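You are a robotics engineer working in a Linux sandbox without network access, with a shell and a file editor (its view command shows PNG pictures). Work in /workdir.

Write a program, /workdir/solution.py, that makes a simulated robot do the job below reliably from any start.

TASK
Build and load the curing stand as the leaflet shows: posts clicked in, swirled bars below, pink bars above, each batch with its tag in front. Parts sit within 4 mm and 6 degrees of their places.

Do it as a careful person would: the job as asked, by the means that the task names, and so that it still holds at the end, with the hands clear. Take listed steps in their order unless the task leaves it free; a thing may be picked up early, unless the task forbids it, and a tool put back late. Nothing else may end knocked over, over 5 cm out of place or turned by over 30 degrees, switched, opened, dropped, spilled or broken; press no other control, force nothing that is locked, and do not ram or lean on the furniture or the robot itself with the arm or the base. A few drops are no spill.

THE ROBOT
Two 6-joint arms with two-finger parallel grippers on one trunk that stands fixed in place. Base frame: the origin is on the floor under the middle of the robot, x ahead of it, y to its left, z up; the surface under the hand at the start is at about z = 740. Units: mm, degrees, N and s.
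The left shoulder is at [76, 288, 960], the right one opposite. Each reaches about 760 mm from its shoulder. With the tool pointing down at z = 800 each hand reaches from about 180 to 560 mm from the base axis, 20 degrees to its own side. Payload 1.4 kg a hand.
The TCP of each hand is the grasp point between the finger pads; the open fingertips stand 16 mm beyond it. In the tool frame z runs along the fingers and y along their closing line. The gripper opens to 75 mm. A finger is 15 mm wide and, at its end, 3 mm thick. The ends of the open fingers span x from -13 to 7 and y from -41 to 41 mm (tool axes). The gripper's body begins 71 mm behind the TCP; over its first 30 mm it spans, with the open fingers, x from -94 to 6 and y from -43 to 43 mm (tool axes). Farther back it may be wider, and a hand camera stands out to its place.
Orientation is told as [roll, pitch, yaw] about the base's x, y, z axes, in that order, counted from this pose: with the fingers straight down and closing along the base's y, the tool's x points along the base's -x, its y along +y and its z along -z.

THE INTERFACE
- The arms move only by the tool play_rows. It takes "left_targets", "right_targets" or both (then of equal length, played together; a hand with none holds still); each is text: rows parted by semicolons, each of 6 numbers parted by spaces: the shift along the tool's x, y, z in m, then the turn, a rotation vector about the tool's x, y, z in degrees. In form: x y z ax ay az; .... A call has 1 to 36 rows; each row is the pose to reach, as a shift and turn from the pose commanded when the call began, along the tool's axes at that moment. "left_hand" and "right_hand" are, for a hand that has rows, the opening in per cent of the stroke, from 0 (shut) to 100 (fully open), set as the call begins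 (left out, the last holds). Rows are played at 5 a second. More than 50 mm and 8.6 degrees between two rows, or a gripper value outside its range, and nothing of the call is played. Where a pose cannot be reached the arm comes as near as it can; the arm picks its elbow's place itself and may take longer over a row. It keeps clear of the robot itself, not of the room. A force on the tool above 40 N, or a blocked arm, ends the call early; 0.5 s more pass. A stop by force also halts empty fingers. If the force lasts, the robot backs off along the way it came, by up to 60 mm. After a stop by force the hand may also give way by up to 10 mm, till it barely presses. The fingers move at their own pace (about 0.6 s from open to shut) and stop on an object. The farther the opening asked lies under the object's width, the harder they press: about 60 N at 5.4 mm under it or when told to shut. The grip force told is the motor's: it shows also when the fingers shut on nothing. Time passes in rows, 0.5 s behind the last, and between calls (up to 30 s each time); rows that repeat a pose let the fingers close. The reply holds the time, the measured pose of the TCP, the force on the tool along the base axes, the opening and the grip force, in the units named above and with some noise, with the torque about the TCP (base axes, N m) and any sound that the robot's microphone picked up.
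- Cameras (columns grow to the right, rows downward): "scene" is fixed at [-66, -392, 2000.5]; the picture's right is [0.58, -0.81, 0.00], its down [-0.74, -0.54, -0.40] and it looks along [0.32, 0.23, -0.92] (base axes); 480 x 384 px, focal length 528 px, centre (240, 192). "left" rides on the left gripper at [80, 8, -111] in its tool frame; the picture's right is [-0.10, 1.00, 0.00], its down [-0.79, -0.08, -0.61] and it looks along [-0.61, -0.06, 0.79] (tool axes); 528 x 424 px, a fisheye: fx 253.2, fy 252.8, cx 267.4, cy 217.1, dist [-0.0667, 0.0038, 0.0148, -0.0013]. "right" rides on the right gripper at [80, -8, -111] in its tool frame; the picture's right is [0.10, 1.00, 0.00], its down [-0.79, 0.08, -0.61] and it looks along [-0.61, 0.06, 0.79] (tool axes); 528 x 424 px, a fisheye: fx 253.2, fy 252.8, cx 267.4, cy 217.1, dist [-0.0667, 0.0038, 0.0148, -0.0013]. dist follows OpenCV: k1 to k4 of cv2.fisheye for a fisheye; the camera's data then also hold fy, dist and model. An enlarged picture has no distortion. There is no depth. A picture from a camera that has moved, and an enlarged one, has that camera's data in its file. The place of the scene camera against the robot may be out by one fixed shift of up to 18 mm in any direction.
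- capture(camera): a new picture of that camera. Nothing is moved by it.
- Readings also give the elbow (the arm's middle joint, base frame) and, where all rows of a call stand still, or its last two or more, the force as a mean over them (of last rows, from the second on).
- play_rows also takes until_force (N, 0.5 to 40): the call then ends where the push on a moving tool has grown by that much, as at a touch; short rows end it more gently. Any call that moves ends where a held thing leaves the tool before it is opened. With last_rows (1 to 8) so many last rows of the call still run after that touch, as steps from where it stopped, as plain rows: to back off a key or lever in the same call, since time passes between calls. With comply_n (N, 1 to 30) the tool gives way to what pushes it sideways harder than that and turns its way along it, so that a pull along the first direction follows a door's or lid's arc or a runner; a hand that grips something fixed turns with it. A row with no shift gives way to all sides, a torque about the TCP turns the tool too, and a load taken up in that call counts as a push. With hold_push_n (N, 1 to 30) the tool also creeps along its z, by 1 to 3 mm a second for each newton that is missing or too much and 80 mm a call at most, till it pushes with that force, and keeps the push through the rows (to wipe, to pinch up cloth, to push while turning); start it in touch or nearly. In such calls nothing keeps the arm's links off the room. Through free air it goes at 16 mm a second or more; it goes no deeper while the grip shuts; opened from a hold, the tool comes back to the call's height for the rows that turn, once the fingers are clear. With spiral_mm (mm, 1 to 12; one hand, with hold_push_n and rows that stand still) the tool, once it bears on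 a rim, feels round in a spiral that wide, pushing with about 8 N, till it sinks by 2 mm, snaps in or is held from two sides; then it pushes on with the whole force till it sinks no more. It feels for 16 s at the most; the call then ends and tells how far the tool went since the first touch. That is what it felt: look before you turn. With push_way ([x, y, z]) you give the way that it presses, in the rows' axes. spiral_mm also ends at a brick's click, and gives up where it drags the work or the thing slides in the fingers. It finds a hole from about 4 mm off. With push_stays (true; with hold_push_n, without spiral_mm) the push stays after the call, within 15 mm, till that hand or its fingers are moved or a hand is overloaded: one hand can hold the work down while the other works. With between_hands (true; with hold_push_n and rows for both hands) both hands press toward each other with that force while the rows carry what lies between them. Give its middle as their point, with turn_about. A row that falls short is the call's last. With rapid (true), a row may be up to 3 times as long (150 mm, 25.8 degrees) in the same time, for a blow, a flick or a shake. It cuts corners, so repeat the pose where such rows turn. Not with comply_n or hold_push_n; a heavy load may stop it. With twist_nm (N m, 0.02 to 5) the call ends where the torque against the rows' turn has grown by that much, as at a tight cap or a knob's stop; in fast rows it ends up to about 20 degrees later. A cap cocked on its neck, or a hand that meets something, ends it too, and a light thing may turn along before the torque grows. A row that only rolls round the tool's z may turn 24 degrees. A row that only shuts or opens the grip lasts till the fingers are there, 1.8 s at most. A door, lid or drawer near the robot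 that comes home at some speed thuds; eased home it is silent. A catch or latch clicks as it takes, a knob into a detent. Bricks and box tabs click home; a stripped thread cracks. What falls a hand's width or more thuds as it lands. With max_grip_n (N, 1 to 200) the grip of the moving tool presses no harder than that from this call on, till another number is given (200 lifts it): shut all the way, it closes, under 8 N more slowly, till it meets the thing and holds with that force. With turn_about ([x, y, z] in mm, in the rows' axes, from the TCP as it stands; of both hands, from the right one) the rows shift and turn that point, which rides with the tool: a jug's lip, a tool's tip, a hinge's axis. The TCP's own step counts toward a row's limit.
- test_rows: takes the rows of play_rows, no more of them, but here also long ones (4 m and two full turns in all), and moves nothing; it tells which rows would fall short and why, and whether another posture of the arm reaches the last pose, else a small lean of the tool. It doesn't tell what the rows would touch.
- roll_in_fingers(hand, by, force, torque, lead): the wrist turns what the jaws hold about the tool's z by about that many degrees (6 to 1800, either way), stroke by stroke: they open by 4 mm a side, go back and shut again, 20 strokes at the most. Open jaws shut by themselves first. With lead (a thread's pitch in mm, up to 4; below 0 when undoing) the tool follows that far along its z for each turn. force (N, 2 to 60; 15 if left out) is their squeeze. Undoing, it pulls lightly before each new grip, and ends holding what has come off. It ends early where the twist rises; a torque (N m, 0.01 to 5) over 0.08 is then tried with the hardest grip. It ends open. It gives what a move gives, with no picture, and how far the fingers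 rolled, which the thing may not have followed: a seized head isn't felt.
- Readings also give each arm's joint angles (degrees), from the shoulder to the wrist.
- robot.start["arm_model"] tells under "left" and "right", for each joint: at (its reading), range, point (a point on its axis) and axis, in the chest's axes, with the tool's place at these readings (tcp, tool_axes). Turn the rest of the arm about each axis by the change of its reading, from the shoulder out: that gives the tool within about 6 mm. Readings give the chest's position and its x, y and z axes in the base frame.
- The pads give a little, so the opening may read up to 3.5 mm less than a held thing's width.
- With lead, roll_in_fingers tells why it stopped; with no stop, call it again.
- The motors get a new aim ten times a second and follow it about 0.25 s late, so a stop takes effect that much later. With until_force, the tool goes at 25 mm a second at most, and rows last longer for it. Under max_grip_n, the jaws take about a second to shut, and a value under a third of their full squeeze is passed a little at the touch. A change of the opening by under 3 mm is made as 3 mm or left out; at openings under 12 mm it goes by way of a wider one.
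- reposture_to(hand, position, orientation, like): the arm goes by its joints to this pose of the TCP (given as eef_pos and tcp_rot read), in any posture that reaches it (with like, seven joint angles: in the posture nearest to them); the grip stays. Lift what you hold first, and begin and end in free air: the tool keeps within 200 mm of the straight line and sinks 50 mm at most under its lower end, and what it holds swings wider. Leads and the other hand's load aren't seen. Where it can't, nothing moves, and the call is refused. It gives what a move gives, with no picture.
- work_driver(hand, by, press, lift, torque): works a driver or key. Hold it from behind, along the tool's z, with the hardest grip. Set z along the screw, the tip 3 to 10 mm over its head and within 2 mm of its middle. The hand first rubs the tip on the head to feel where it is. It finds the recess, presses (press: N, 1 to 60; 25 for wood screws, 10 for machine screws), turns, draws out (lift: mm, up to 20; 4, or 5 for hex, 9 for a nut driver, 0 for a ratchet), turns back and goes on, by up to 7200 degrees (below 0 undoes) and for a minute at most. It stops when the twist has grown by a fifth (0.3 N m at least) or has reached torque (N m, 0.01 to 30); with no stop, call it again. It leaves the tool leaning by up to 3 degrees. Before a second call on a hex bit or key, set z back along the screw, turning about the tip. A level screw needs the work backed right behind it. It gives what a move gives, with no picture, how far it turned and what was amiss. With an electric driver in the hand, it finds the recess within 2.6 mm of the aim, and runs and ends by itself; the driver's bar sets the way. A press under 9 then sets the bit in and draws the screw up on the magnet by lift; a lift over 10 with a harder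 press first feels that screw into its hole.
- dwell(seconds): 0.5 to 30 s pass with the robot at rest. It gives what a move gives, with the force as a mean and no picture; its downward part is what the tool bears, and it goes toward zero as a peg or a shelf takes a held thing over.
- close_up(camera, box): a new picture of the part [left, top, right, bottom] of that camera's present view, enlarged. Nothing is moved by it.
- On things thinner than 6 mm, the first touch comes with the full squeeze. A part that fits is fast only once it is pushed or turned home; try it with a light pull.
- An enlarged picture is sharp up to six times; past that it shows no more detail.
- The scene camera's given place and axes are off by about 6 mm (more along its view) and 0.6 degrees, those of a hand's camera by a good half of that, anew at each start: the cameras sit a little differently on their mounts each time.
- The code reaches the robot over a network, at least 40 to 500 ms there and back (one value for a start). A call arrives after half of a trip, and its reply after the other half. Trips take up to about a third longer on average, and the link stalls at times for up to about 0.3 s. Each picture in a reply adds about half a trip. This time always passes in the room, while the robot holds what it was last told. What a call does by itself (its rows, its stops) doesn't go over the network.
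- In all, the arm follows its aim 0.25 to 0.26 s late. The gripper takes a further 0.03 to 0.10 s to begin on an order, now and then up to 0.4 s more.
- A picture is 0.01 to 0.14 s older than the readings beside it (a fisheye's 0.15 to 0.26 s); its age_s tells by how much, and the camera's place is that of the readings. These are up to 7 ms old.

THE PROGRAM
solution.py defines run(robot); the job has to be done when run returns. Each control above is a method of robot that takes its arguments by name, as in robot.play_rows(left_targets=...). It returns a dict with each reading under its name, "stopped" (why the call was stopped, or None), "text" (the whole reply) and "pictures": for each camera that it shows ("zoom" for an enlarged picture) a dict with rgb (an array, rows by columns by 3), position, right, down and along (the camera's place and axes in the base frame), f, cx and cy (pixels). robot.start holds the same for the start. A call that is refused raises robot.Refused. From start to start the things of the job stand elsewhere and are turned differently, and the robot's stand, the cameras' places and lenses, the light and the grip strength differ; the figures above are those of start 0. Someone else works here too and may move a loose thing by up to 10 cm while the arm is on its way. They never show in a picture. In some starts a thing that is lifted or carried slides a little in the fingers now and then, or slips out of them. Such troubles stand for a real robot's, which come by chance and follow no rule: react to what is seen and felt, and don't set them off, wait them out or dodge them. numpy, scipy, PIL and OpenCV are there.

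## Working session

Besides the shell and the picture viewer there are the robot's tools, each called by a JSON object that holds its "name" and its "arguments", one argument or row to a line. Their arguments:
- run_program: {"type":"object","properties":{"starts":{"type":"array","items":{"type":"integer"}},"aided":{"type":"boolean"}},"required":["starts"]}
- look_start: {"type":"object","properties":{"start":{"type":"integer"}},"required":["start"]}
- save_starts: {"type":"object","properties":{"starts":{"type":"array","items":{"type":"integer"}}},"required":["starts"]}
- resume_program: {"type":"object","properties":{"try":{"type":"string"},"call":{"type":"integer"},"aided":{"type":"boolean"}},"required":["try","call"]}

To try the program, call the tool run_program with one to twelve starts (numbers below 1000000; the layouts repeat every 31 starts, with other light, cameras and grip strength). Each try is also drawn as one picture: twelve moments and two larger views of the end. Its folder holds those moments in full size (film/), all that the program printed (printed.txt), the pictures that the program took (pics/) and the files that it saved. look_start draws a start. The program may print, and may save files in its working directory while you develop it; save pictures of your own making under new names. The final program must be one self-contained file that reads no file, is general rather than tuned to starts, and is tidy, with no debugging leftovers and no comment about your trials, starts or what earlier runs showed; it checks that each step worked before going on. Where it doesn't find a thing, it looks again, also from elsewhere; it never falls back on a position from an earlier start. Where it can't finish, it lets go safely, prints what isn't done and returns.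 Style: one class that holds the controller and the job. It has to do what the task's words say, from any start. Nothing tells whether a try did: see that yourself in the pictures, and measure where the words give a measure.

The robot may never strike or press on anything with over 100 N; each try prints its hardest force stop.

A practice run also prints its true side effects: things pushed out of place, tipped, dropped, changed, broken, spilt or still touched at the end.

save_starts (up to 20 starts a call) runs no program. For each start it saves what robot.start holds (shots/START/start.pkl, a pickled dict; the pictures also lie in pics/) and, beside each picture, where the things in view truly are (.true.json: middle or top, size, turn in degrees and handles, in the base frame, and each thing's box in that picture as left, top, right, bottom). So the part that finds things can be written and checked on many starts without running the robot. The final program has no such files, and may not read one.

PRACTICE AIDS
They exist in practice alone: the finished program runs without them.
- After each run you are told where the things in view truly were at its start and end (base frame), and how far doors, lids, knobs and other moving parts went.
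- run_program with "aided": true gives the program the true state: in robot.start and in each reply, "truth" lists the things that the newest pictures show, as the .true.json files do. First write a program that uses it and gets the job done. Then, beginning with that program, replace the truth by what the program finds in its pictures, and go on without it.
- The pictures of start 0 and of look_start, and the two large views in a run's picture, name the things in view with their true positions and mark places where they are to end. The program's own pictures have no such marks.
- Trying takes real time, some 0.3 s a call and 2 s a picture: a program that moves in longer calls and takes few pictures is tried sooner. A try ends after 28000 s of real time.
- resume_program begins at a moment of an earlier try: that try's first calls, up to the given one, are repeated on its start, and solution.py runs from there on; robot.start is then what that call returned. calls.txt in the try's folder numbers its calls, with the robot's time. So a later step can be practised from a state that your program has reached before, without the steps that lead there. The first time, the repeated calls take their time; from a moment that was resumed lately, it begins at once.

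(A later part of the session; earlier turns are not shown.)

```bash
cd /workdir; cat parts/a_geometry.py parts/b_models.py
```

```text
"""Builds and loads the soap curing stand in the leaflet's order.

The hand cameras fit outline models of the parts.  A Kalman filter learns from these fits how far
each arm truly is from its readings, and every part is steered to its seat by sight.
Units are mm, degrees and N; poses are 4 x 4 matrices in the base frame.
"""
import re
from contextlib import suppress
from functools import lru_cache
from itertools import islice, product
from types import SimpleNamespace as Bag

import cv2
import numpy as np
from scipy.spatial.transform import Rotation

TABLE = 740.0
SIDE = {'left': 1, 'right': -1}
DOWN = np.diag([-1.0, 1.0, -1.0])
JOINT_LOW, JOINT_HIGH = np.array([-120, -60, 21, -86, -84, -115]), np.array([120, 110, 165, 86, 84, 115])


# ---------------------------------------------------------------- poses and arm geometry

def rx(a):
    c, s = np.cos(np.radians(a)), np.sin(np.radians(a))
    return np.array([[1, 0, 0], [0, c, -s], [0, s, c]])


def ry(a):
    c, s = np.cos(np.radians(a)), np.sin(np.radians(a))
    return np.array([[c, 0, s], [0, 1, 0], [-s, 0, c]])


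def rz(a):
    c, s = np.cos(np.radians(a)), np.sin(np.radians(a))
    return np.array([[c, -s, 0], [s, c, 0], [0, 0, 1]])


def pose(p=(0, 0, 0), R=np.eye(3)):
    T = np.eye(4)
    T[:3, :3], T[:3, 3] = R, p
    return T


def inv(T):
    return pose(-T[:3, :3].T @ T[:3, 3], T[:3, :3].T)


def apply(T, points):
    return np.asarray(points, float) @ T[:3, :3].T + T[:3, 3]


def nudged(T, step):
    """T shifted, and turned about its own origin, by a step given in the outer frame's axes."""
    return pose(T[:3, 3] + step[:3], Rotation.from_rotvec(step[3:], degrees=True).as_matrix() @ T[:3, :3])


def offset(A, B):
    """The step that nudges A to B."""
    return np.r_[B[:3, 3] - A[:3, 3], Rotation.from_matrix(B[:3, :3] @ A[:3, :3].T).as_rotvec(degrees=True)]


def raised(T, height):
    return pose((0, 0, height)) @ T


def heading(T):
    return np.degrees(np.arctan2(T[1, 0], T[0, 0]))


def unit(v):
    return v / (np.linalg.norm(v, axis=-1, keepdims=True) + 1e-12)


def tool_turn(yaw=0.0, tilt=0.0):
    """Fingers down, then swung ahead by tilt about their closing line, then turned by yaw."""
    return rz(yaw) @ ry(-tilt) @ DOWN


def shoulder(hand):
    return np.array([60.0, 300.0 * SIDE[hand], 960.0])


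def chain(hand, q):
    """The tool's pose and the Jacobian (mm and degrees per degree) at the six joint angles q."""
    A = rz(q[0])
    B = A @ ry(q[1])
    C = B @ ry(q[2] - 90)
    D = C @ ry(q[3] - 90)
    R = D @ rx(q[4]) @ rz(q[5]) @ DOWN
    links = [shoulder(hand), A @ [20, 0, 0], B @ [0, 0, 264], C @ [245, 0, 60], D @ [0, 0, -74], np.zeros(3)]
    points = np.cumsum(links, 0)
    tcp = points[-1] + R @ [44, 0, 166.3]
    axes = np.array([A[:, 2], A[:, 1], A[:, 1], A[:, 1], D[:, 0], -R[:, 2]])
    return pose(tcp, R), np.c_[np.radians(np.cross(axes, tcp - points)), axes].T


def joints(hand, T, least_bend=0.0):
    """The joint angles that bring the tool to T, or as near as an arm with that bend at the elbow comes."""
    R = T[:3, :3]
    wrist = T[:3, 3] - R @ [44, 0, 166.3] - shoulder(hand)
    swing = np.degrees(np.arctan2(wrist[1], wrist[0]))
    M = rz(-swing) @ R @ DOWN
    pitch = np.degrees(np.arctan2(M[0, 2], M[2, 2]))
    v = rz(-swing) @ wrist + ry(pitch) @ [0, 0, 74] - [20, 0, 0]
    upper, fore = 264.0, np.hypot(245, 60)
    bend = np.arccos(np.clip((v[0] ** 2 + v[2] ** 2 - upper ** 2 - fore ** 2) / (2 * upper * fore), -1, 1))
    bend = max(bend, np.radians(least_bend))
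    lift = np.degrees(np.arctan2(v[0], v[2]) - np.arctan2(fore * np.sin(bend), upper + fore * np.cos(bend)))
    elbow = np.degrees(bend + np.arctan2(60, 245))
    return np.array([swing, lift, elbow, pitch + 180 - lift - elbow,
                     np.degrees(np.arcsin(-M[1, 2])), np.degrees(np.arctan2(M[1, 0], M[1, 1]))])


def friction(q):
    """Degrees by which each joint trails its command; the shoulder's share grows with its load."""
    reach = 20 + 264 * np.sin(np.radians(q[1])) + 252 * np.sin(np.radians(q[1] + q[2] - 14))
    return np.array([0.45, 0.25 + 0.0026 * reach, 0.9, 0.78, 0.68, 0.68])


def joint_margin(q):
    """Degrees left to the nearest end of a joint's useful range; a nearly straight elbow counts threefold."""
    return min(((q - JOINT_LOW) / [1, 1, 3, 1, 1, 1]).min(), (JOINT_HIGH - q).min())


# ---------------------------------------------------------------- shapes of the parts

# Colour weights under which an outline is a step down from inside to outside; ANY takes every step.
WOOD, DARK_WOOD, PINK = (1.2, 0.3, -1.0), (1.0, -0.9, -0.6), (1.0, -2.0, 1.0)
BRIGHT, DARK, ANY = (0.4, 0.4, 0.2), (-0.4, -0.4, -0.2), (0.0, 0.0, 0.0)

# A shelf's origin is under the middle of its frame; y runs along it and the tag holder is at -x.
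SHELF_TOP, POCKET_FLOOR = 17.0, 8.0
POCKETS = 48.0 * (np.arange(6) - 2.5)
HOLES = [(44.0 * i, 156.0 * j) for i in (1, -1) for j in (1, -1)]
SLOT_X, SLOT_FLOOR = -65.5, 5.0
# Bars, tags and the rack have their origin in the middle; half sizes:
BAR, TAG, RACK = np.array([41.5, 14.0, 30.0]), np.array([1.5, 25.0, 18.0]), np.array([20.0, 170.0, 9.0])
RACK_POSTS, RACK_TAGS = (-75.0, -25.0, 25.0, 75.0), (-135.0, 135.0)
# A post's origin is the middle of its lower shoulder.
POST_RADIUS, POST_BODY, PEG_RADIUS, TIP_RADIUS, PEG_UP, PEG_DOWN = 8.0, 86.0, 4.0, 3.4, 23.5, 11.0


def inside(points, T, boxes, grow=0.0):
    """Which points lie in one of the boxes of a body at T."""
    local = apply(inv(T), points)[:, None]
    return ((local > boxes[:, 0] - grow) & (local < boxes[:, 1] + grow)).all(2).any(1)


def solids(bodies):
    """The boxes of bodies, each given as (pose, boxes), by their middles, axes and half sizes."""
    rows = [(apply(T, (low + high) / 2), T[:3, :3], (high - low) / 2) for T, boxes in bodies for low, high in boxes]
    return tuple(map(np.array, zip(*rows)))


def gap(points, obstacles, enough=20.0):
    """How far the points stay from the solids; below zero inside one."""
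    middles, axes, halves = obstacles
    span = np.einsum('nij,nj->ni', np.abs(axes), halves) + enough
    near = ((middles + span > points.min(0)) & (middles - span < points.max(0))).all(1)
    if not near.any():
        return enough
    points = points[points[:, 2] < (middles + span)[near, 2].max()]
    beyond = np.abs((points - middles[near, None]) @ axes[near]) - halves[near, None]
    return np.maximum(np.maximum(beyond[..., 0], beyond[..., 1]), beyond[..., 2]).min(initial=enough)


def lattice(low, high, step):
    axes = [np.linspace(a, b, int(np.ceil((b - a) / step)) + 1) for a, b in zip(low, high)]
    return np.stack(np.meshgrid(*axes, indexing='ij'), -1).reshape(-1, 3)


def skin(low, high, step):
    points = lattice(low, high, step)
    return points[(np.isclose(points, low) | np.isclose(points, high)).any(1)]


def line(a, b, outward, colour, step=4.0):
    """Outline samples, a row each: point, tangent, outward direction, colour weights."""
    a, b = np.array(a, float), np.array(b, float)
    n = max(1, round(np.linalg.norm(b - a) / step))
    points = a + ((np.arange(n) + 0.5) / n)[:, None] * (b - a)
    return np.c_[points, np.tile(np.r_[unit(b - a), outward, colour], (n, 1))]


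def arc(centre, radius, angles, sense, colour):
    out = np.c_[np.cos(np.radians(angles)), np.sin(np.radians(angles)), 0 * angles]
    return np.c_[centre + radius * out, np.cross([0, 0, 1], out), sense * out, np.tile(colour, (len(out), 1))]


def shelf_outline(green):
    top, rows = SHELF_TOP, []
    for s in (-1, 1):
        rows += [line((57, 2 * s, top), (57, 168 * s, top), (1, 0, 0), WOOD),
                 line((-57, 36 * s, top), (-57, 168 * s, top), (-1, 0, 0), WOOD),
                 line((-72, 33 * s, top), (-59, 33 * s, top), (0, s, 0), WOOD),
                 line((-74, 0, top), (-74, 31 * s, top), (-1, 0, 0), WOOD),
                 line((SLOT_X + 2.15 * s, -24, top), (SLOT_X + 2.15 * s, 24, top), (-s, 0, 0), WOOD)]
        for a, b in ((-54, -34), (34, 54)) if green else ((-54, 54),):
            rows.append(line((a, 170 * s, top), (b, 170 * s, top), (0, s, 0), WOOD))
        if not green:
            rows.append(line((-41, 136 * s, top), (41, 136 * s, top), (0, -s, 0), WOOD))
        for y in POCKETS:
            rows.append(line((44 * s, y - 13, top), (44 * s, y + 13, top), (-s, 0, 0), WOOD))
            rows += [line((23 * s + 6 * t, y - 10, 8), (23 * s + 6 * t, y + 10, 8), (t, 0, 0), WOOD) for t in (-1, 1)]
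        for k, (a, b) in product(range(-2, 3), ((-41, -33), (-12, 12), (33, 41))):
            rows.append(line((a, 48 * k + 8 * s, 16.7), (b, 48 * k + 8 * s, 16.7), (0, s, 0), WOOD))
    rows += [arc((x, y, top), 4.8 if green else 4.4, np.arange(0.0, 360, 20), -1, WOOD) for x, y in HOLES]
    return np.vstack(rows)


def box_outline(half, eye, colour, crease, step=3.0):
    """The edges of a box that show from eye; a crease steps down from the upper face to the side."""
    rows = []
    for along, si, sj in product(range(3), (-1, 1), (-1, 1)):
        i, j = [k for k in range(3) if k != along]
        ni, nj, t = si * np.eye(3)[i], sj * np.eye(3)[j], np.eye(3)[along]
        middle = (ni + nj) * (half - 0.15)
        facing = unit(eye - middle) @ np.c_[ni, nj]
        spacing = step / max(np.linalg.norm(np.cross(t, unit(eye - middle))), 0.15)
        ends = middle - t * max(half[along] - 2, 0.5), middle + t * max(half[along] - 2, 0.5)
        if facing.min() < 0 < facing.max():
            rows.append(line(*ends, ni + nj, colour, spacing))
        elif facing.min() > 0.1 and crease is not None and j == 2:
            rows.append(line(*ends, ni - nj, crease, spacing))
    return np.vstack(rows)


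def post_outline(eye):
    """Both shoulders, the sides, the flat end of the lower peg and the round end of the upper one."""
    toward, ball = np.degrees(np.arctan2(eye[1], eye[0])), np.array([0, 0, POST_BODY + PEG_UP - TIP_RADIUS])
    rows = [arc((0, 0, z), radius, toward + np.arange(-60.0, 61, 10), 1, ANY) for z, radius in ((0, POST_RADIUS), (-PEG_DOWN, PEG_RADIUS))]
    for s in (-1, 1):
        rows.append(arc((0, 0, POST_BODY), POST_RADIUS, toward + s * np.arange(130.0, 149, 3), 1, DARK))
        for radius, a, b in ((POST_RADIUS, 2, POST_BODY - 2), (PEG_RADIUS, -PEG_DOWN, -PEG_DOWN + 5), (TIP_RADIUS, POST_BODY + 6, ball[2])):
            out = rz(toward + s * np.degrees(np.arccos(min(1.0, radius / np.hypot(*eye[:2])))))[:, 0]
            rows.append(line(radius * out + [0, 0, a], radius * out + [0, 0, b], out, ANY, 2.5))
    facing = rz(toward) @ ry(np.degrees(np.arccos(unit(eye - ball)[2])))
    return np.vstack(rows + [placed(pose(ball, facing), arc(0, TIP_RADIUS, np.arange(120.0, 241, 7.5), 1, DARK))])


def finger_outline(opening):
    rows, y = [], opening / 2
    for s in (-1, 1):
        rows += [line((6.0, s * (y + 2.45), 12), (6.3, s * (y + 6.5), -12), (0, s, 0), DARK, 1.5),
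                 line((7.0, s * (y + 9.5), -22), (7.0, s * (y + 17.9), -42), (0, s, 0), DARK, 2),
                 line((-14.6, s * y, 6), (-30.4, s * y, -18), (0, -s, 0), DARK, 1.5),
                 line((4.4, s * (y + 0.7), 16), (4.4, s * (y + 2.0), 16), (0, 0, 1), DARK, 0.25)]
    return np.vstack(rows)


def hand_boxes(opening):
    """The gripper and its camera as boxes (low corner, high corner) in the tool frame."""
    steps = ((16, 0, -16, 4.5), (0, -16, -28, 7), (-16, -38, -45, 16), (-38, -50, -65, 22), (-50, -70, -94, 22))
    boxes = [((back, min(s * opening / 2, s * (opening / 2 + thick)), rear),
              (7, max(s * opening / 2, s * (opening / 2 + thick)), front))
             for front, rear, back, thick in steps for s in (-1, 1)]
    return np.array(boxes + [((-94, -45, -220), (7, 45, -60))], float)


@lru_cache(maxsize=64)
def hand_points(opening):
    """Points on the skin of the gripper, its camera and the wrist, in the tool frame."""
    points = [skin((-94, -45, -100), (7, 45, -66), 15), skin((-80, -36, -230), (-8, 36, -110), 40),
              skin((66, -24, -130), (98, 24, -101), 13), skin((10, -15, -140), (60, 15, -110), 15)]
    for z, s in product((16, 8, 0, -10, -20, -30, -40, -50, -58), (-1, 1)):
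        back = np.interp(-z, (-16, 38, 53, 58), (-9, -45, -70, -94))
        thick = np.interp(-z, (-16, 14, 50), (2.5, 6.8, 24.5))
        points += [lattice((back, s * y, z), (4.5 if z > 12 else 7, s * y, z), 10) for y in (opening / 2, opening / 2 + thick)]
    return np.vstack(points)


PAD = np.array([-5.0, 0.0, 6.0])        # the middle of the finger pads in the tool frame
# The trunk and the shoulders, which the arms keep out of by their readings.
ROBOT = solids([(np.eye(4), np.array([((-300, -440, 0), (165, 440, 857)), ((-50, 230, 856), (126, 370, 1060)),
                                      ((-50, -370, 856), (126, -230, 1060))], float))])
SHELF_BOXES = np.array(
    [((50.5 * s - 6.5, -136, 0), (50.5 * s + 6.5, 136, 17)) for s in (-1, 1)]
    + [((-57, 153 * s - 17, 0), (57, 153 * s + 17, 17)) for s in (-1, 1)]
    + [((23 * s - 6, -136, 0), (23 * s + 6, 136, 8)) for s in (-1, 1)]
    + [((-44, 48 * k - 8, 8), (44, 48 * k + 8, 16.7)) for k in range(-2, 3)] + [((-74, -33, 0), (-57, 33, 17))], float)
SHELF_OUTLINE = {'bottom shelf': shelf_outline(False), 'green shelf': shelf_outline(True)}
BOXES = {'bottom shelf': SHELF_BOXES, 'green shelf': SHELF_BOXES, 'rack': np.array([(-RACK, RACK)]),
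         'swirled bar': np.array([(-BAR, BAR)]), 'pink bar': np.array([(-BAR, BAR)]),
         'swirl tag': np.array([(-TAG, TAG)]), 'rose tag': np.array([(-TAG, TAG)]),
         'post': np.array([((-7, -7, 0), (7, 7, POST_BODY)), ((-3, -3, -PEG_DOWN), (3, 3, POST_BODY + PEG_UP))], float)}


def outline(kind, eye):
    """The outline samples of a part as seen from eye, both in the part's own frame."""
    if kind in SHELF_OUTLINE:
        return SHELF_OUTLINE[kind]
    if kind == 'post':
        return post_outline(eye)
    return box_outline(BOXES[kind][0, 1], eye, *{
        'rack': (DARK_WOOD, None, 4.0), 'pink bar': (PINK, BRIGHT), 'swirled bar': (ANY, ANY),
        'rose tag': (PINK, None, 2.0), 'swirl tag': (ANY, None, 2.0)}[kind])


def crosses(points, eye, boxes, grow, start=0.0):
    """Which sight lines from the points to the eye run through a box, from start mm along them on."""
    way = eye - points
    length = np.linalg.norm(way, axis=1)
    way = way / length[:, None]
    way[np.abs(way) < 1e-9] = 1e-9
    hit = np.zeros(len(points), bool)
    for low, high in boxes:
        a, b = (low - grow - points) / way, (high + grow - points) / way
        enter, leave = np.minimum(a, b).max(1), np.maximum(a, b).min(1)
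        hit |= (enter < leave) & (leave > start) & (enter < length)
    return hit


# ---------------------------------------------------------------- pictures

def project(lens, X):
    """Pixels of points given in the camera's frame."""
    x, y, z = X[..., 0], X[..., 1], X[..., 2]
    if lens.get('model') == 'fisheye':
        radius = np.hypot(x, y) + 1e-9
        angle = np.arctan2(radius, z)
        scale = angle * np.polyval(np.r_[lens['dist'][::-1], 1.0], angle ** 2) / radius
    else:
        scale = 1 / np.maximum(z, 1e-3)
    return np.stack([lens['cx'] + lens['f'] * x * scale, lens['cy'] + lens.get('fy', lens['f']) * y * scale], -1) - 0.5


def sample(image, pixels):
    pixels = np.clip(pixels, -1, 2000).astype(np.float32)
    return cv2.remap(image, pixels[..., 0], pixels[..., 1], cv2.INTER_LINEAR, borderMode=cv2.BORDER_REPLICATE)


def pixels_of(view, points):
    return project(view.lens, apply(inv(view.tool @ view.mount), points))


def in_picture(view, points):
    X = apply(inv(view.tool @ view.mount), points)
    uv = project(view.lens, X)
    height, width = view.image.shape[:2]
    return (uv > 3).all(1) & (uv < [width - 4, height - 4]).all(1) & (unit(X)[:, 2] > np.cos(np.radians(61)))


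def edge_steps(view, rows, reach):
    """Scans across each outline sample (base frame), reach pixels either way at every half pixel.

    Returns the colour steps met, and how each sample's place on its scan changes with its place in space."""
    X = rows[:, :3]
    uv = pixels_of(view, X)
    slope = np.stack([pixels_of(view, X + d) - uv for d in 0.01 * np.eye(3)], 1) / 0.01
    tangent = unit(np.einsum('nk,nkp->np', rows[:, 3:6], slope))
    normal = np.c_[-tangent[:, 1], tangent[:, 0]]
    normal *= np.where(np.einsum('nk,nkp,np->n', rows[:, 6:9], slope, normal) < 0, -1, 1)[:, None]
    across = uv[:, None] + np.arange(-reach - 1, reach + 1.01, 0.5)[None, :, None] * normal[:, None]
    profile = sum(sample(view.image, across + k * tangent[:, None]) for k in (-1, 0, 1)) / 3
    drop, colour = profile[:, :-2] - profile[:, 2:], rows[:, 9:12]
    any_step = np.sqrt((drop ** 2).mean(2) + 1.5 * (drop[..., 0] - drop[..., 2]) ** 2)
    steps = np.where(colour.any(1)[:, None], np.einsum('nsc,nc->ns', drop, colour), any_step)
    return steps, np.einsum('nkp,np->nk', slope, normal)


def peaks(steps):
    inner = steps[:, 1:-1]
    return np.where((inner >= steps[:, :-2]) & (inner >= steps[:, 2:]), np.maximum(inner, 0), 0)


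def nearest_edges(steps):
    """How many pixels each sample lies outside its edge, and a weight for that finding."""
    peak, n = peaks(steps), np.arange(len(steps))
    reach = (peak.shape[1] - 1) / 4
    s = np.linspace(-reach, reach, peak.shape[1])
    best = np.argmax(np.sqrt(peak) * np.exp(-0.4 * (s / reach) ** 2), 1)
    before, here, after = (steps[n, best + k] for k in range(3))
    error = -s[best] - 0.5 * np.clip(0.5 * (before - after) / np.minimum(before - 2 * here + after, -1e-6), -1, 1)
    return error, np.clip((peak[n, best] - 3) / 6, 0, 1) / (1 + (3 * error / reach) ** 2)


def consensus(steps, J, cov):
    """The change, of those that cov allows, which lays most samples on edges; J gives pixels per change."""
    steps, J = steps[::len(J) // 300 + 1], J[::len(J) // 300 + 1]
    peak = peaks(steps)
    peak = np.pad(peak / (peak + 10), ((0, 0), (8, 8))).astype(np.float32)
    chance, root, n = np.random.default_rng(0), np.linalg.cholesky(cov), np.arange(len(J))
    best = np.zeros((1, len(cov)))
    for scale, blur, count in ((1.5, 5, 1500), (0.5, 4, 60), (0.25, 3, 40), (0.1, 2, 30), (0.04, 1.5, 20)):
        s = np.arange(-12, 13)
        merit = np.max([np.roll(peak, k, 1) * w for k, w in zip(s, np.exp(-0.5 * (s / blur) ** 2))], 0)
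        trials = np.r_[best, best.repeat(count, 0) + scale * chance.standard_normal((count * len(best), len(cov)))]
        place = np.clip(np.round(2 * trials @ (J @ root).T).astype(int) + peak.shape[1] // 2, 0, peak.shape[1] - 1)
        score = merit[n, place].mean(1) - 0.002 * (trials ** 2).sum(1)
        best = trials[np.argsort(-score)[:16]]
    return root @ best[0]


def improvement(steps, J, prior, so_far):
    """One robust Gauss-Newton step, and the covariance that it leaves."""
    error, weight = nearest_edges(steps)
    cov = np.linalg.inv(prior + J.T @ (J * weight[:, None]))
    return -cov @ (prior @ so_far + J.T @ (weight * error)), cov


def borne_out(steps):
    """How well each sample has an edge within about a pixel, from 0 to 1."""
    peak = peaks(steps)
    s = (np.arange(peak.shape[1]) - peak.shape[1] // 2) / 2
    return (np.clip((peak - 3) / 6, 0, 1) * np.clip(2 - np.abs(s), 0, 1)).max(1)


def lever(points, origin, gradient):
    """The gradient with respect to a step (shift and turn) of the body that carries the points."""
    return np.c_[gradient, np.radians(np.cross(points - origin, gradient))]


def placed(T, rows):
    R = T[:3, :3].T
    return np.c_[apply(T, rows[:, :3]), rows[:, 3:6] @ R, rows[:, 6:9] @ R, rows[:, 9:]]


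def softened(rgb):
    return cv2.GaussianBlur(rgb.astype(np.float32), (0, 0), 0.6)


def white_balance(rgb):
    """The gains under which the grey of table and floor reads 128."""
    dots = softened(rgb)[::4, ::4].reshape(-1, 3)
    dots = dots[(dots.mean(1) > 75) & (dots.max(1) < 250)]
    grey = np.median(dots, 0)
    for _ in range(3):
        tint = np.ptp(np.log(np.maximum(dots, 1) / grey), axis=1)
        grey = np.median(dots[tint < np.median(tint)], 0)
    return (128 / grey).astype(np.float32)


def unlike_table(colours):
    """From 0 for the table's plain grey to 1 for what is coloured, dark or white."""
    light = colours.mean(-1)
    return np.clip(np.max([np.ptp(colours, axis=-1) / (0.12 * light.clip(20)) - 0.5, (85 - light) / 20, (light - 185) / 20], 0), 0, 1)


def soap_kind(colours):
    """Which soap has a top face of these colours, if any."""
    if len(colours) < 20:
        return None
    if (colours @ PINK > 0.07 * colours.mean(1)).mean() > 0.7:
        return 'pink bar'
    if (colours @ [1, 0, -1] > 20).mean() > 0.35 and colours.mean(1).std() > 18:
        return 'swirled bar'
    return None
```

```bash
cd /workdir; cat parts/c_seeing.py
```

```text
# ---------------------------------------------------------------- the controller and the job

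# What the filter holds for an arm: joint offsets, their change with reach and height, a shift of the
# shoulder, a turn of the tool, and a rest that holds only near the latest picture.
ARM_SPREAD = np.r_[0.7, [2.0] * 5, [0.3] * 6, 2, 2, 3, [0.3] * 3, [1.3] * 3, [0.3] * 3]
ARM_STATES = len(ARM_SPREAD)
LYING = np.array([1, 1, 0.003, 0.001, 0.001, 0.2])      # relative freedom of a thing on a level support
MAP_STEP = 2.0
STIFFNESS = np.array([80, 80, 80, 12, 12, 12])          # of the joints, in N m per radian
PULSE_GAIN = 0.6        # a pulse moves a joint by this share of what it asks beyond the friction
LOST_AIM = np.diag(np.array([3, 3, 3, 0.7, 0.7, 0.7]) ** 2)     # doubt about the commanded pose at the start or after a stop
REACHES = (22, 5, 4, 3, 2, 2, 2)        # pixels scanned in the rounds of a fit; the first is a rough search

REST = {hand: pose((300, 420 * SIDE[hand], 970), DOWN) for hand in SIDE}
# How a part is handled: its width between the fingers, its weight, the grip's height in its frame and force, how far
# the fingers rise to clear it, how deep it sits, how far its underside lies below its origin, the room wanted round the
# fingers, the miss allowed over its seat, how far it may be off when seen anew where it stood and in the fingers,
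# and whether its seat is so narrow that it takes enlarged pictures.
BAR_STYLE = Bag(width=28, weight=1.3, height=13, force=30, clear=42, depth=9, foot=BAR[2], room=4,
                slack=np.array([0.9, 0.7, 2.5, 1.5, 1.2, 0.6]), spread=np.array([2.5, 2.5, 0.75, 0.25, 0.25, 2]),
                play=np.array([2, 0.4, 3, 0.4, 2.5, 0.4]), narrow=False)
TAG_STYLE = Bag(width=50, weight=0, height=13, force=15, clear=34, depth=12, foot=TAG[2], room=2.5,
                slack=np.array([0.3, 0.35, 2.5, 1.5, 1.5, 0.5]), spread=np.array([1.5, 1.5, 0.3, 0.3, 2, 1.5]),
                play=np.array([0.03, 0.4, 3, 1.5, 2.5, 0.4]), narrow=True)
STYLES = {'swirled bar': BAR_STYLE, 'pink bar': BAR_STYLE, 'swirl tag': TAG_STYLE, 'rose tag': TAG_STYLE,
          'post': Bag(width=16, weight=0.15, height=POST_BODY - 18, force=200, clear=60, depth=PEG_DOWN, foot=PEG_DOWN, room=4,
                      slack=np.array([0.6, 0.5, 2.5, 1.5, 1.5, 4]), spread=np.array([1.5, 1.5, 0.2, 0.1, 0.1, 0.01]),
                      play=np.array([0.03, 0.4, 3, 0.3, 0.25, 0.01]), narrow=True),
          'green shelf': Bag(width=16, weight=2.0, height=14, force=200, clear=30, depth=PEG_UP, foot=0, room=1.5,
                             slack=np.array([0.45, 0.45, 2.5, 0.6, 1.2, 0.2]), spread=None,
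                             play=np.array([2, 0.5, 2.5, 1, 2.5, 0.5]), narrow=False)}
BATCH = {'left': 'swirled bar', 'right': 'pink bar'}
GRASP_SLACK = np.array([1.0, 1.0, 2.0, 1.5, 1.5, 1.2])
POST_LEAN, POST_SHORT = 15.0, 0.8       # a post lands leaning ahead by this angle, this far short of the hole's middle
HOVER = 4.0             # height over a seat's mouth at which a part is lined up


class Trouble(Exception):
    """A step did not work out; missing is the part, if any, that has to be looked for."""

    def __init__(self, message, missing=None):
        super().__init__(message)
        self.missing = missing


class Job:
    def __init__(self, robot):
        self.robot, self.reply = robot, robot.start
        self.aim = {hand: self.reading(hand) for hand in SIDE}
        self.nominal_mount = {hand: inv(self.reading(hand)) @ self.camera_pose(robot.start['pictures'][hand])
                              for hand in SIDE}
        self.mount = dict(self.nominal_mount)
        self.last_look = dict(self.aim)
        self.aim_doubt = {hand: LOST_AIM for hand in SIDE}
        self.stickiness = {hand: np.array([0.15, 0.05, 0, 0, 0, 0]) for hand in SIDE}
        self.parts, self.table, self.task = [], Bag(T=np.eye(4)), Bag(hand='right')
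        self.bottom, self.green, self.rack = self.marks = [
            self.new_part(kind) for kind in ('bottom shelf', 'green shelf', 'rack')]
        self.state = np.zeros(2 * ARM_STATES + 6 * len(self.marks))
        self.cov = np.diag(np.r_[ARM_SPREAD, ARM_SPREAD, np.zeros(6 * len(self.marks))] ** 2)
        self.keep_out = [(np.eye(4), np.array([((0, -2000, 0), (2000, 2000, TABLE - 1))]))]

    def new_part(self, kind, T=None):
        """T is the part's pose, grip its pose in the hand that holds it, seat its pose on the base that carries it."""
        self.parts.append(Bag(kind=kind, T=T, hand=None, grip=None, base=None, seat=None, stripes=None,
                              done=False, number=len(self.parts)))
        return self.parts[-1]

    # ------------------------------------------------------------ where the hands truly are

    def reading(self, hand):
        turn = Rotation.from_euler('xyz', self.reply[hand + '_tcp_rot'], degrees=True).as_matrix()
        return pose(self.reply[hand + '_eef_pos'], turn @ DOWN)

    def angles(self, hand):
        swing, lift, _, elbow, pitch, sway, roll = self.reply[hand + '_joint angles']
        return np.array([-SIDE[hand] * swing, lift, elbow, pitch, SIDE[hand] * (sway - 90), SIDE[hand] * roll])

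    def opening(self, hand):
        return self.reply[hand + '_opening']

    @staticmethod
    def camera_pose(picture):
        u, _, vt = np.linalg.svd(np.c_[picture['right'], picture['down'], picture['along']])
        return pose(picture['position'], u @ vt)

    def arm_states(self, hand):
        return np.arange(ARM_STATES) + ARM_STATES * (hand == 'right')

    def mark_states(self, mark):
        return np.arange(6) + 2 * ARM_STATES + 6 * mark.number

    def error_rows(self, hand, read):
        """The matrix that turns the filter's state into the step from a read pose to the true one."""
        J = chain(hand, joints(hand, read))[1]
        reach = (np.hypot(*(read[:2, 3] - shoulder(hand)[:2])) - 400) / 150
        rows = np.zeros((6, len(self.state)))
        rows[:, self.arm_states(hand)] = np.c_[J, J[:, 1:4] * reach, J[:, 1:4] * (read[2, 3] - 900) / 100,
                                               np.eye(6)[:, :3], np.eye(6)[:, 3:] @ read[:3, :3], np.eye(6)]
        return rows

    def true_pose(self, hand, read=None):
        read = self.reading(hand) if read is None else read
        return nudged(read, self.error_rows(hand, read) @ self.state)

    def read_pose(self, hand, T):
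        """What the arm reads when the tool is truly at T."""
        read = T
        for _ in range(3):
            read = nudged(read, offset(self.true_pose(hand, read), T))
        return read

    def doubt(self, mark, spread, afresh=False):
        """Widens the filter's doubt about a landmark's pose; afresh drops all it knew of it."""
        k = self.mark_states(mark)
        if afresh:
            self.cov[k], self.cov[:, k] = 0, 0
        self.cov[k, k] += np.asarray(spread) ** 2

    # ------------------------------------------------------------ seeing

    def view_from(self, hand, picture):
        gains = white_balance(picture['rgb'])
        return Bag(hand=hand, read=self.reading(hand), tool=self.true_pose(hand), mount=self.mount[hand], gains=gains,
                   opening=self.opening(hand), image=softened(picture['rgb']) * gains, lens=picture)

    def enlarged(self, view, point):
        """The view's surroundings of a point, three times as large."""
        u, v = (int(n) for n in np.clip(pixels_of(view, point), 88, np.array(view.image.shape[1::-1]) - 88))
        picture = self.robot.close_up(camera=view.hand, box=[u - 88, v - 88, u + 88, v + 88])['pictures']['zoom']
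        mount = view.mount @ pose(R=(inv(self.camera_pose(view.lens)) @ self.camera_pose(picture))[:3, :3])
        return Bag(**{**vars(view), 'mount': mount, 'image': softened(picture['rgb']) * view.gains, 'lens': picture})

    def capture(self, hand):
        return self.view_from(hand, self.robot.capture(camera=hand)['pictures'][hand])

    def look(self, hand):
        view = self.capture(hand)
        self.register(view)
        return view

    def calibrate(self, views):
        """Finds where a camera sits on its hand from the outline of the fingers."""
        nominal = mount = self.nominal_mount[views[0].hand]
        prior = np.diag(np.array([3, 2, 4, 0.25, 0.25, 0.25]) ** -2.0)
        for reach in (12, 9, 6, 3, 2, 2):
            bare = [Bag(image=view.image, lens=view.lens, tool=np.eye(4), mount=mount) for view in views]
            steps, J = map(np.concatenate, zip(*(self.scan(b, placed(inv(mount), finger_outline(view.opening)), mount, reach)
                                                 for b, view in zip(bare, views))))
            mount = nudged(mount, improvement(steps, -J, prior, offset(nominal, mount))[0])
        self.mount[views[0].hand] = mount
        for view in views:
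            view.mount = mount

    def pose_in(self, view, part):
        if part.hand is None:
            return part.T
        return (view.tool if part.hand == view.hand else self.true_pose(part.hand)) @ part.grip

    def clear_sight(self, view, points, own=None, behind=0.0):
        """Which points show in the view, not hidden by the hand or by a part other than own."""
        eye = (view.tool @ view.mount)[:3, 3]
        clear = in_picture(view, points)
        covers = [(view.tool, hand_boxes(view.opening), 1.5)]
        covers += [(self.pose_in(view, part), BOXES[part.kind], 1.5) for part in self.parts
                   if part is not own and part.T is not None and own is not False]
        for T, boxes, grow in covers:
            back = inv(T)
            clear[clear] = ~crosses(apply(back, points[clear]), apply(back, eye), boxes, grow, behind)
        return clear

    def showing(self, view, part, T):
        """The samples of a part's outline, in its own frame, that the view shows with the part at T."""
        eye = apply(inv(T), (view.tool @ view.mount)[:3, 3])
        rows = outline(part.kind, eye)
        if part.stripes is not None:
            rows = np.r_[rows[np.abs(rows[:, 4]) < 0.5], part.stripes]
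        if part.kind != 'post':
            rows = rows[~crosses(rows[:, :3], eye, BOXES[part.kind], -0.4)]
        return rows[self.clear_sight(view, apply(T, rows[:, :3]), part, 3.0)]

    def learn_stripes(self, view, bar):
        """Takes the stripes of a held bar as its outline, in place of the cross edges that they look like."""
        T, (x, _, z), rows = view.tool @ bar.grip, BAR, []
        for y, sense in product((-9, -3, 3, 9), (-1, 1)):
            rows += [line((-x, y, 2 - z), (-x, y, z - 3), (0, 0, sense), BRIGHT, 0.4), line((3 - x, y, z), (x - 3, y, z), (sense, 0, 0), BRIGHT, 0.5)]
        rows = np.vstack(rows)
        rows[:, 3:6] = 0, 1, 0
        steps = self.scan(view, rows, T, 1)[0]
        rows = rows[(steps.argmax(1) == 3) & (steps[:, 3] > 8) & self.clear_sight(view, apply(T, rows[:, :3]), bar)]
        bar.stripes = rows if len(rows) > 20 else None

    @staticmethod
    def scan(view, rows, T, reach):
        """The colour steps across outline samples placed at T, and their pixels' gradients for a step of T."""
        rows = placed(T, rows)
        steps, gradient = edge_steps(view, rows, reach)
        return steps, lever(rows[:, :3], T[:3, 3], gradient)

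    def fit(self, views, part, start, spread, pivot=None):
        """The part's pose by its outline, and the share of that outline which the pictures bear out.

        The spread tells how far it may be from start, along its own axes and turned about its origin or a pivot."""
        root = np.kron(np.eye(2), start[:3, :3]) * spread
        if pivot is not None:
            root[:3, 3:] = np.radians(np.cross(root[3:, 3:].T, start[:3, 3] - pivot)).T
        T, support, cov = start, 0.0, root @ root.T
        for k, reach in enumerate(REACHES):
            if k in (0, 1, 3):
                shown = [(view, rows) for view in views for rows in [self.showing(view, part, T)] if len(rows)]
            if sum(len(rows) for _, rows in shown) < 12:
                return start, 0.0
            steps, J = map(np.concatenate, zip(*(self.scan(view, rows, T, reach) for view, rows in shown)))
            if k == 0:
                T = nudged(T, consensus(steps, J, cov))
            else:
                T = nudged(T, improvement(steps, J, np.linalg.inv(cov), offset(start, T))[0])
                support = borne_out(steps).mean()
        return T, support

    def top_view(self, view, grid):
        """The view laid onto a grid of points, and where the hand and the picture's rim leave it clear."""
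        coarse = grid[::2, ::2]
        clear = self.clear_sight(view, coarse.reshape(-1, 3), False).reshape(coarse.shape[:2]).astype(np.uint8)
        return (cv2.GaussianBlur(sample(view.image, pixels_of(view, grid)), (0, 0), 0.6),
                cv2.erode(clear, None).repeat(2, 0).repeat(2, 1)[:len(grid), :grid.shape[1]])

    def search(self, views, kind, start, span, turns, count=1):
        """The likeliest poses of a level part within span (x, y) of start, by the outline of its top."""
        rows = placed(pose(R=start[:3, :3]), outline(kind, start[2, :3] * 1e5 + 1e-3))
        rows = rows[rows[:, 2] > rows[:, 2].max() - 2]
        wooden = kind in SHELF_OUTLINE or kind == 'rack'
        radius = int(np.linalg.norm(rows[:, :2], axis=1).max() / MAP_STEP) + 5
        xs, ys = (np.arange(-n, n + 1) * MAP_STEP for n in np.array(span) // MAP_STEP + radius)
        grid = np.stack(np.meshgrid(xs, ys, [rows[:, 2].mean()], indexing='ij'), -1)[:, :, 0] + start[:3, 3]
        edges, seen, tint = 0, 1e-3, np.ones(grid.shape[:2])
        for view in views:
            top, clear = self.top_view(view, grid)
            slope = np.gradient(top, axis=0) + 1j * np.gradient(top, axis=1)
            if wooden:
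                step = -slope @ rows[0, 9:]
            else:
                step = (slope ** 2).mean(2) + 1.5 * (slope[..., 0] - slope[..., 2]) ** 2
                tint = np.minimum(tint, np.where(clear, unlike_table(top), 1))
            weight = clear * unit((view.tool @ view.mount)[:3, 3] - grid)[..., 2] ** 4
            edges, seen = edges + weight * step / (np.abs(step) + (12 if wooden else 30)), seen + weight
        edges, tint = edges / seen, cv2.morphologyEx(tint, cv2.MORPH_CLOSE, np.ones((5, 5)))
        field = cv2.GaussianBlur(np.dstack([edges.real, edges.imag, tint * (seen > 2e-3)]).astype(np.float32), (0, 0), 0.8)
        scores = []
        for turn in turns:
            turned = placed(pose(R=rz(turn)), rows)
            out = unit(turned[:, 6:8])
            way = (out @ [1, 1j]) ** (1 if wooden else 2)
            kernel = np.zeros((2 * radius + 1, 2 * radius + 1, 3), np.float32)
            for shift, value in ((0, np.c_[way.real, way.imag, 0 * way.real]), (-3, [0, 0, 1.5 * (not wooden)]), (4, [0, 0, -1.5 * (not wooden)])):
                np.add.at(kernel, tuple(np.round((turned[:, :2] + shift * out).T / MAP_STEP).astype(int) + radius), value)
            scores.append(cv2.matchTemplate(field, kernel, cv2.TM_CCORR))
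        best, which, poses = np.max(scores, 0), np.argmax(scores, 0), []
        for _ in range(count):
            i, j = np.unravel_index(best.argmax(), best.shape)
            poses.append(nudged(start, np.r_[xs[i + radius], ys[j + radius], 0, 0, 0, turns[which[i, j]]]))
            best[max(i - 4, 0):i + 5, max(j - 4, 0):j + 5] = -np.inf
        return poses

    def register(self, view, guesses=None):
        """Fits the landmarks in a view and updates the filter with them; says which bore the fit out."""
        hand, near = view.hand, self.arm_states(view.hand)[-6:]
        keep = np.exp(-np.linalg.norm(offset(self.last_look[hand], view.read) * [1, 1, 1, 3, 3, 3]) / 120 - 0.03)
        self.last_look[hand] = view.read
        self.state[near] *= keep
        self.cov[near] *= keep
        self.cov[:, near] *= keep
        self.cov[near, near] += (1 - keep ** 2) * ARM_SPREAD[-6:] ** 2
        marks = [mark for mark in self.marks if mark.T is not None and mark.hand is None]
        for mark in marks:
            self.doubt(mark, 0.15 * LYING)
        marks, G, before, step, after, support = self.agree(view, marks, guesses or {}, 0.3)
        if not marks:
            bars = [part for part in self.parts if part.base is self.table and part.T is not None and 'bar' in part.kind]
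            bars.sort(key=lambda bar: -len(self.showing(view, bar, bar.T)))
            marks, G, before, step, after, support = self.agree(view, bars[:3], {}, 0.7)
        gain = self.cov @ G.T @ np.linalg.inv(before)
        self.state += gain @ step
        self.cov -= gain @ (before - after) @ gain.T
        for mark in self.marks:
            k = self.mark_states(mark)
            if mark.T is not None:
                mark.T, self.state[k] = nudged(mark.T, self.state[k]), 0
        for part in self.parts[len(self.marks):]:
            if part.base is not None and part.T is not None:
                part.T = part.base.T @ part.seat
        view.tool = nudged(view.read, G[:6] @ (self.state - gain @ step) + step[:6])
        view.support = {mark.kind: share for mark, share in zip(marks, support)}

    def agree(self, view, marks, guesses, least):
        """Aligns the view with those of the parts that it bears out; a part that is no landmark counts as roughly known."""
        while True:
            G, noise = self.error_rows(view.hand, view.read), [0.15, 0.15, 0.15, 0.06, 0.06, 0.06]
            for mark in marks:
                if mark.number < len(self.marks):
                    G, noise = np.r_[G, np.eye(len(self.state))[self.mark_states(mark)]], noise + [0.05] * 3 + [0.02] * 3
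                else:
                    G, noise = np.r_[G, 0 * G[:6]], noise + [2, 2, 0.2, 0.1, 0.1, 1]
            before = G @ self.cov @ G.T + np.diag(np.square(noise))
            step, after, support = self.align(view, marks, guesses, before)
            if min(support, default=1) >= least:
                return marks, G, before, step, after, support
            marks = [mark for mark, share in zip(marks, support) if share >= least]

    def align(self, view, marks, guesses, before):
        """The steps of the tool and the landmarks that best explain a view, their covariance and support."""
        expected, prior = self.error_rows(view.hand, view.read) @ self.state, np.linalg.inv(before)
        step = np.concatenate([np.zeros(6)] + [offset(m.T, guesses.get(m.kind, m.T)) for m in marks])
        for k, reach in enumerate((9, 7, 5) + REACHES[1:] if guesses else REACHES):
            view.tool = nudged(view.read, expected + step[:6])
            poses = [nudged(mark.T, step[6 * i + 6:6 * i + 12]) for i, mark in enumerate(marks)]
            if k in (0, 1, 3):
                shown = [self.showing(view, mark, T) for mark, T in zip(marks, poses)]
            used = [i for i, rows in enumerate(shown) if len(rows) >= 25]
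            if not used:
                return 0 * step, before, [0.0] * len(marks)
            scans = [self.scan(view, shown[i], poses[i], reach) for i in used]
            steps, own = map(np.concatenate, zip(*scans))
            owner = np.repeat(used, [len(shown[i]) for i in used])
            arms = np.array([T[:3, 3] - view.tool[:3, 3] for T in poses])[owner]
            J = np.hstack([-own - np.c_[0 * arms, np.radians(np.cross(arms, own[:, :3]))]]
                          + [own * (owner == i)[:, None] for i in range(len(marks))])
            if reach == REACHES[0]:
                step = step + consensus(steps, J, before)
            else:
                change, after = improvement(steps, J, prior, step)
                step = step + change
        return step, after, [borne_out(steps)[owner == i].mean() if i in used else 0.0 for i in range(len(marks))]

    def colours(self, views, T, points):
        """The colours, from all views that show them, of points given in the frame T."""
        points = apply(T, points)
        return np.concatenate([sample(v.image, pixels_of(v, points)[None])[0][self.clear_sight(v, points, False)]
                               for v in views])

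    def find_shelves(self, view):
        """Poses for the shelves that a view shows well, told apart by their end blocks."""
        guesses = {}
        ends = [(x, y, SHELF_TOP) for x in range(-24, 25, 8) for y in (-158, -150, 150, 158)]
        for T in self.search([view], 'green shelf', pose((380, 0, TABLE)), (220, 260), np.arange(-21, 22, 3), 14):
            T, support = self.fit([view], self.green, T, [4, 4, 5, 2, 2, 1.5])
            dots = self.colours([view], T, ends)
            for kind, fits in (('green shelf', dots[:, 1] > dots[:, 0] + 12), ('bottom shelf', dots[:, 0] > dots[:, 2] + 45)):
                if len(dots) < 7 or support < 0.45 or fits.mean() < 0.75:
                    continue
                score = support * len(self.showing(view, self.green, T)) ** 0.5
                if score > guesses.get(kind, (0, None))[0]:
                    guesses[kind] = score, T
        return {kind: T for kind, (_, T) in guesses.items()}

    def adopt(self, view, guesses):
        """Registers a view from guessed poses; a landmark that is new or far from its place starts afresh."""
        for mark in self.marks:
            if mark.kind in guesses:
                T = guesses[mark.kind]
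                allowed = 8 + 4 * np.sqrt((lambda G: (G @ self.cov @ G.T).diagonal())(self.error_rows(view.hand, view.read))[:3].sum())
                if mark.T is None or np.linalg.norm(offset(mark.T, T)[:2]) > allowed:
                    mark.T = pose((*T[:2, 3], TABLE + (RACK[2] if mark is self.rack else 0)), rz(heading(T)))
                    self.doubt(mark, 50 * LYING, afresh=True)
        self.register(view, guesses)

    def find_rack(self, view):
        start = pose((*apply(self.bottom.T, (120, 0, 0))[:2], TABLE + RACK[2]))
        fits = [self.fit([view], self.rack, T, 9 * LYING) for T in self.search([view], 'rack', start, (70, 120), np.arange(-15, 16, 2), 4)]
        T, support = max(fits, key=lambda fit: fit[1])
        return {'rack': T} if support > 0.5 else {}

    def occupied(self, points, but=None):
        """Whether one of the points lies in a known part."""
        return any(inside(points, part.T, BOXES[part.kind]).any() for part in self.parts
                   if part is not but and part.T is not None and part.hand is None)

    def bar_candidates(self, views, start, span, count):
        """(support, kind, pose) of what looks like a bar on the table and is no known part, best first."""
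        found, top = [], lattice((-35, -9, 30), (35, 9, 30), 6)
        for T in self.search(views, 'swirled bar', start, span, np.arange(-90, 90, 6), count):
            if self.occupied(apply(T, lattice(8 - BAR, BAR - 8, 12))) or soap_kind(self.colours(views, T, top)) is None:
                continue
            T, support = self.fit(views, Bag(kind='swirled bar', stripes=None), T, 2.5 * LYING * [1, 1, 1, 1, 1, 5])
            kind = soap_kind(self.colours(views, T, top))
            if kind and support > 0.66:
                found.append((support, kind, T))
        return sorted(found, key=lambda item: -item[0])
```

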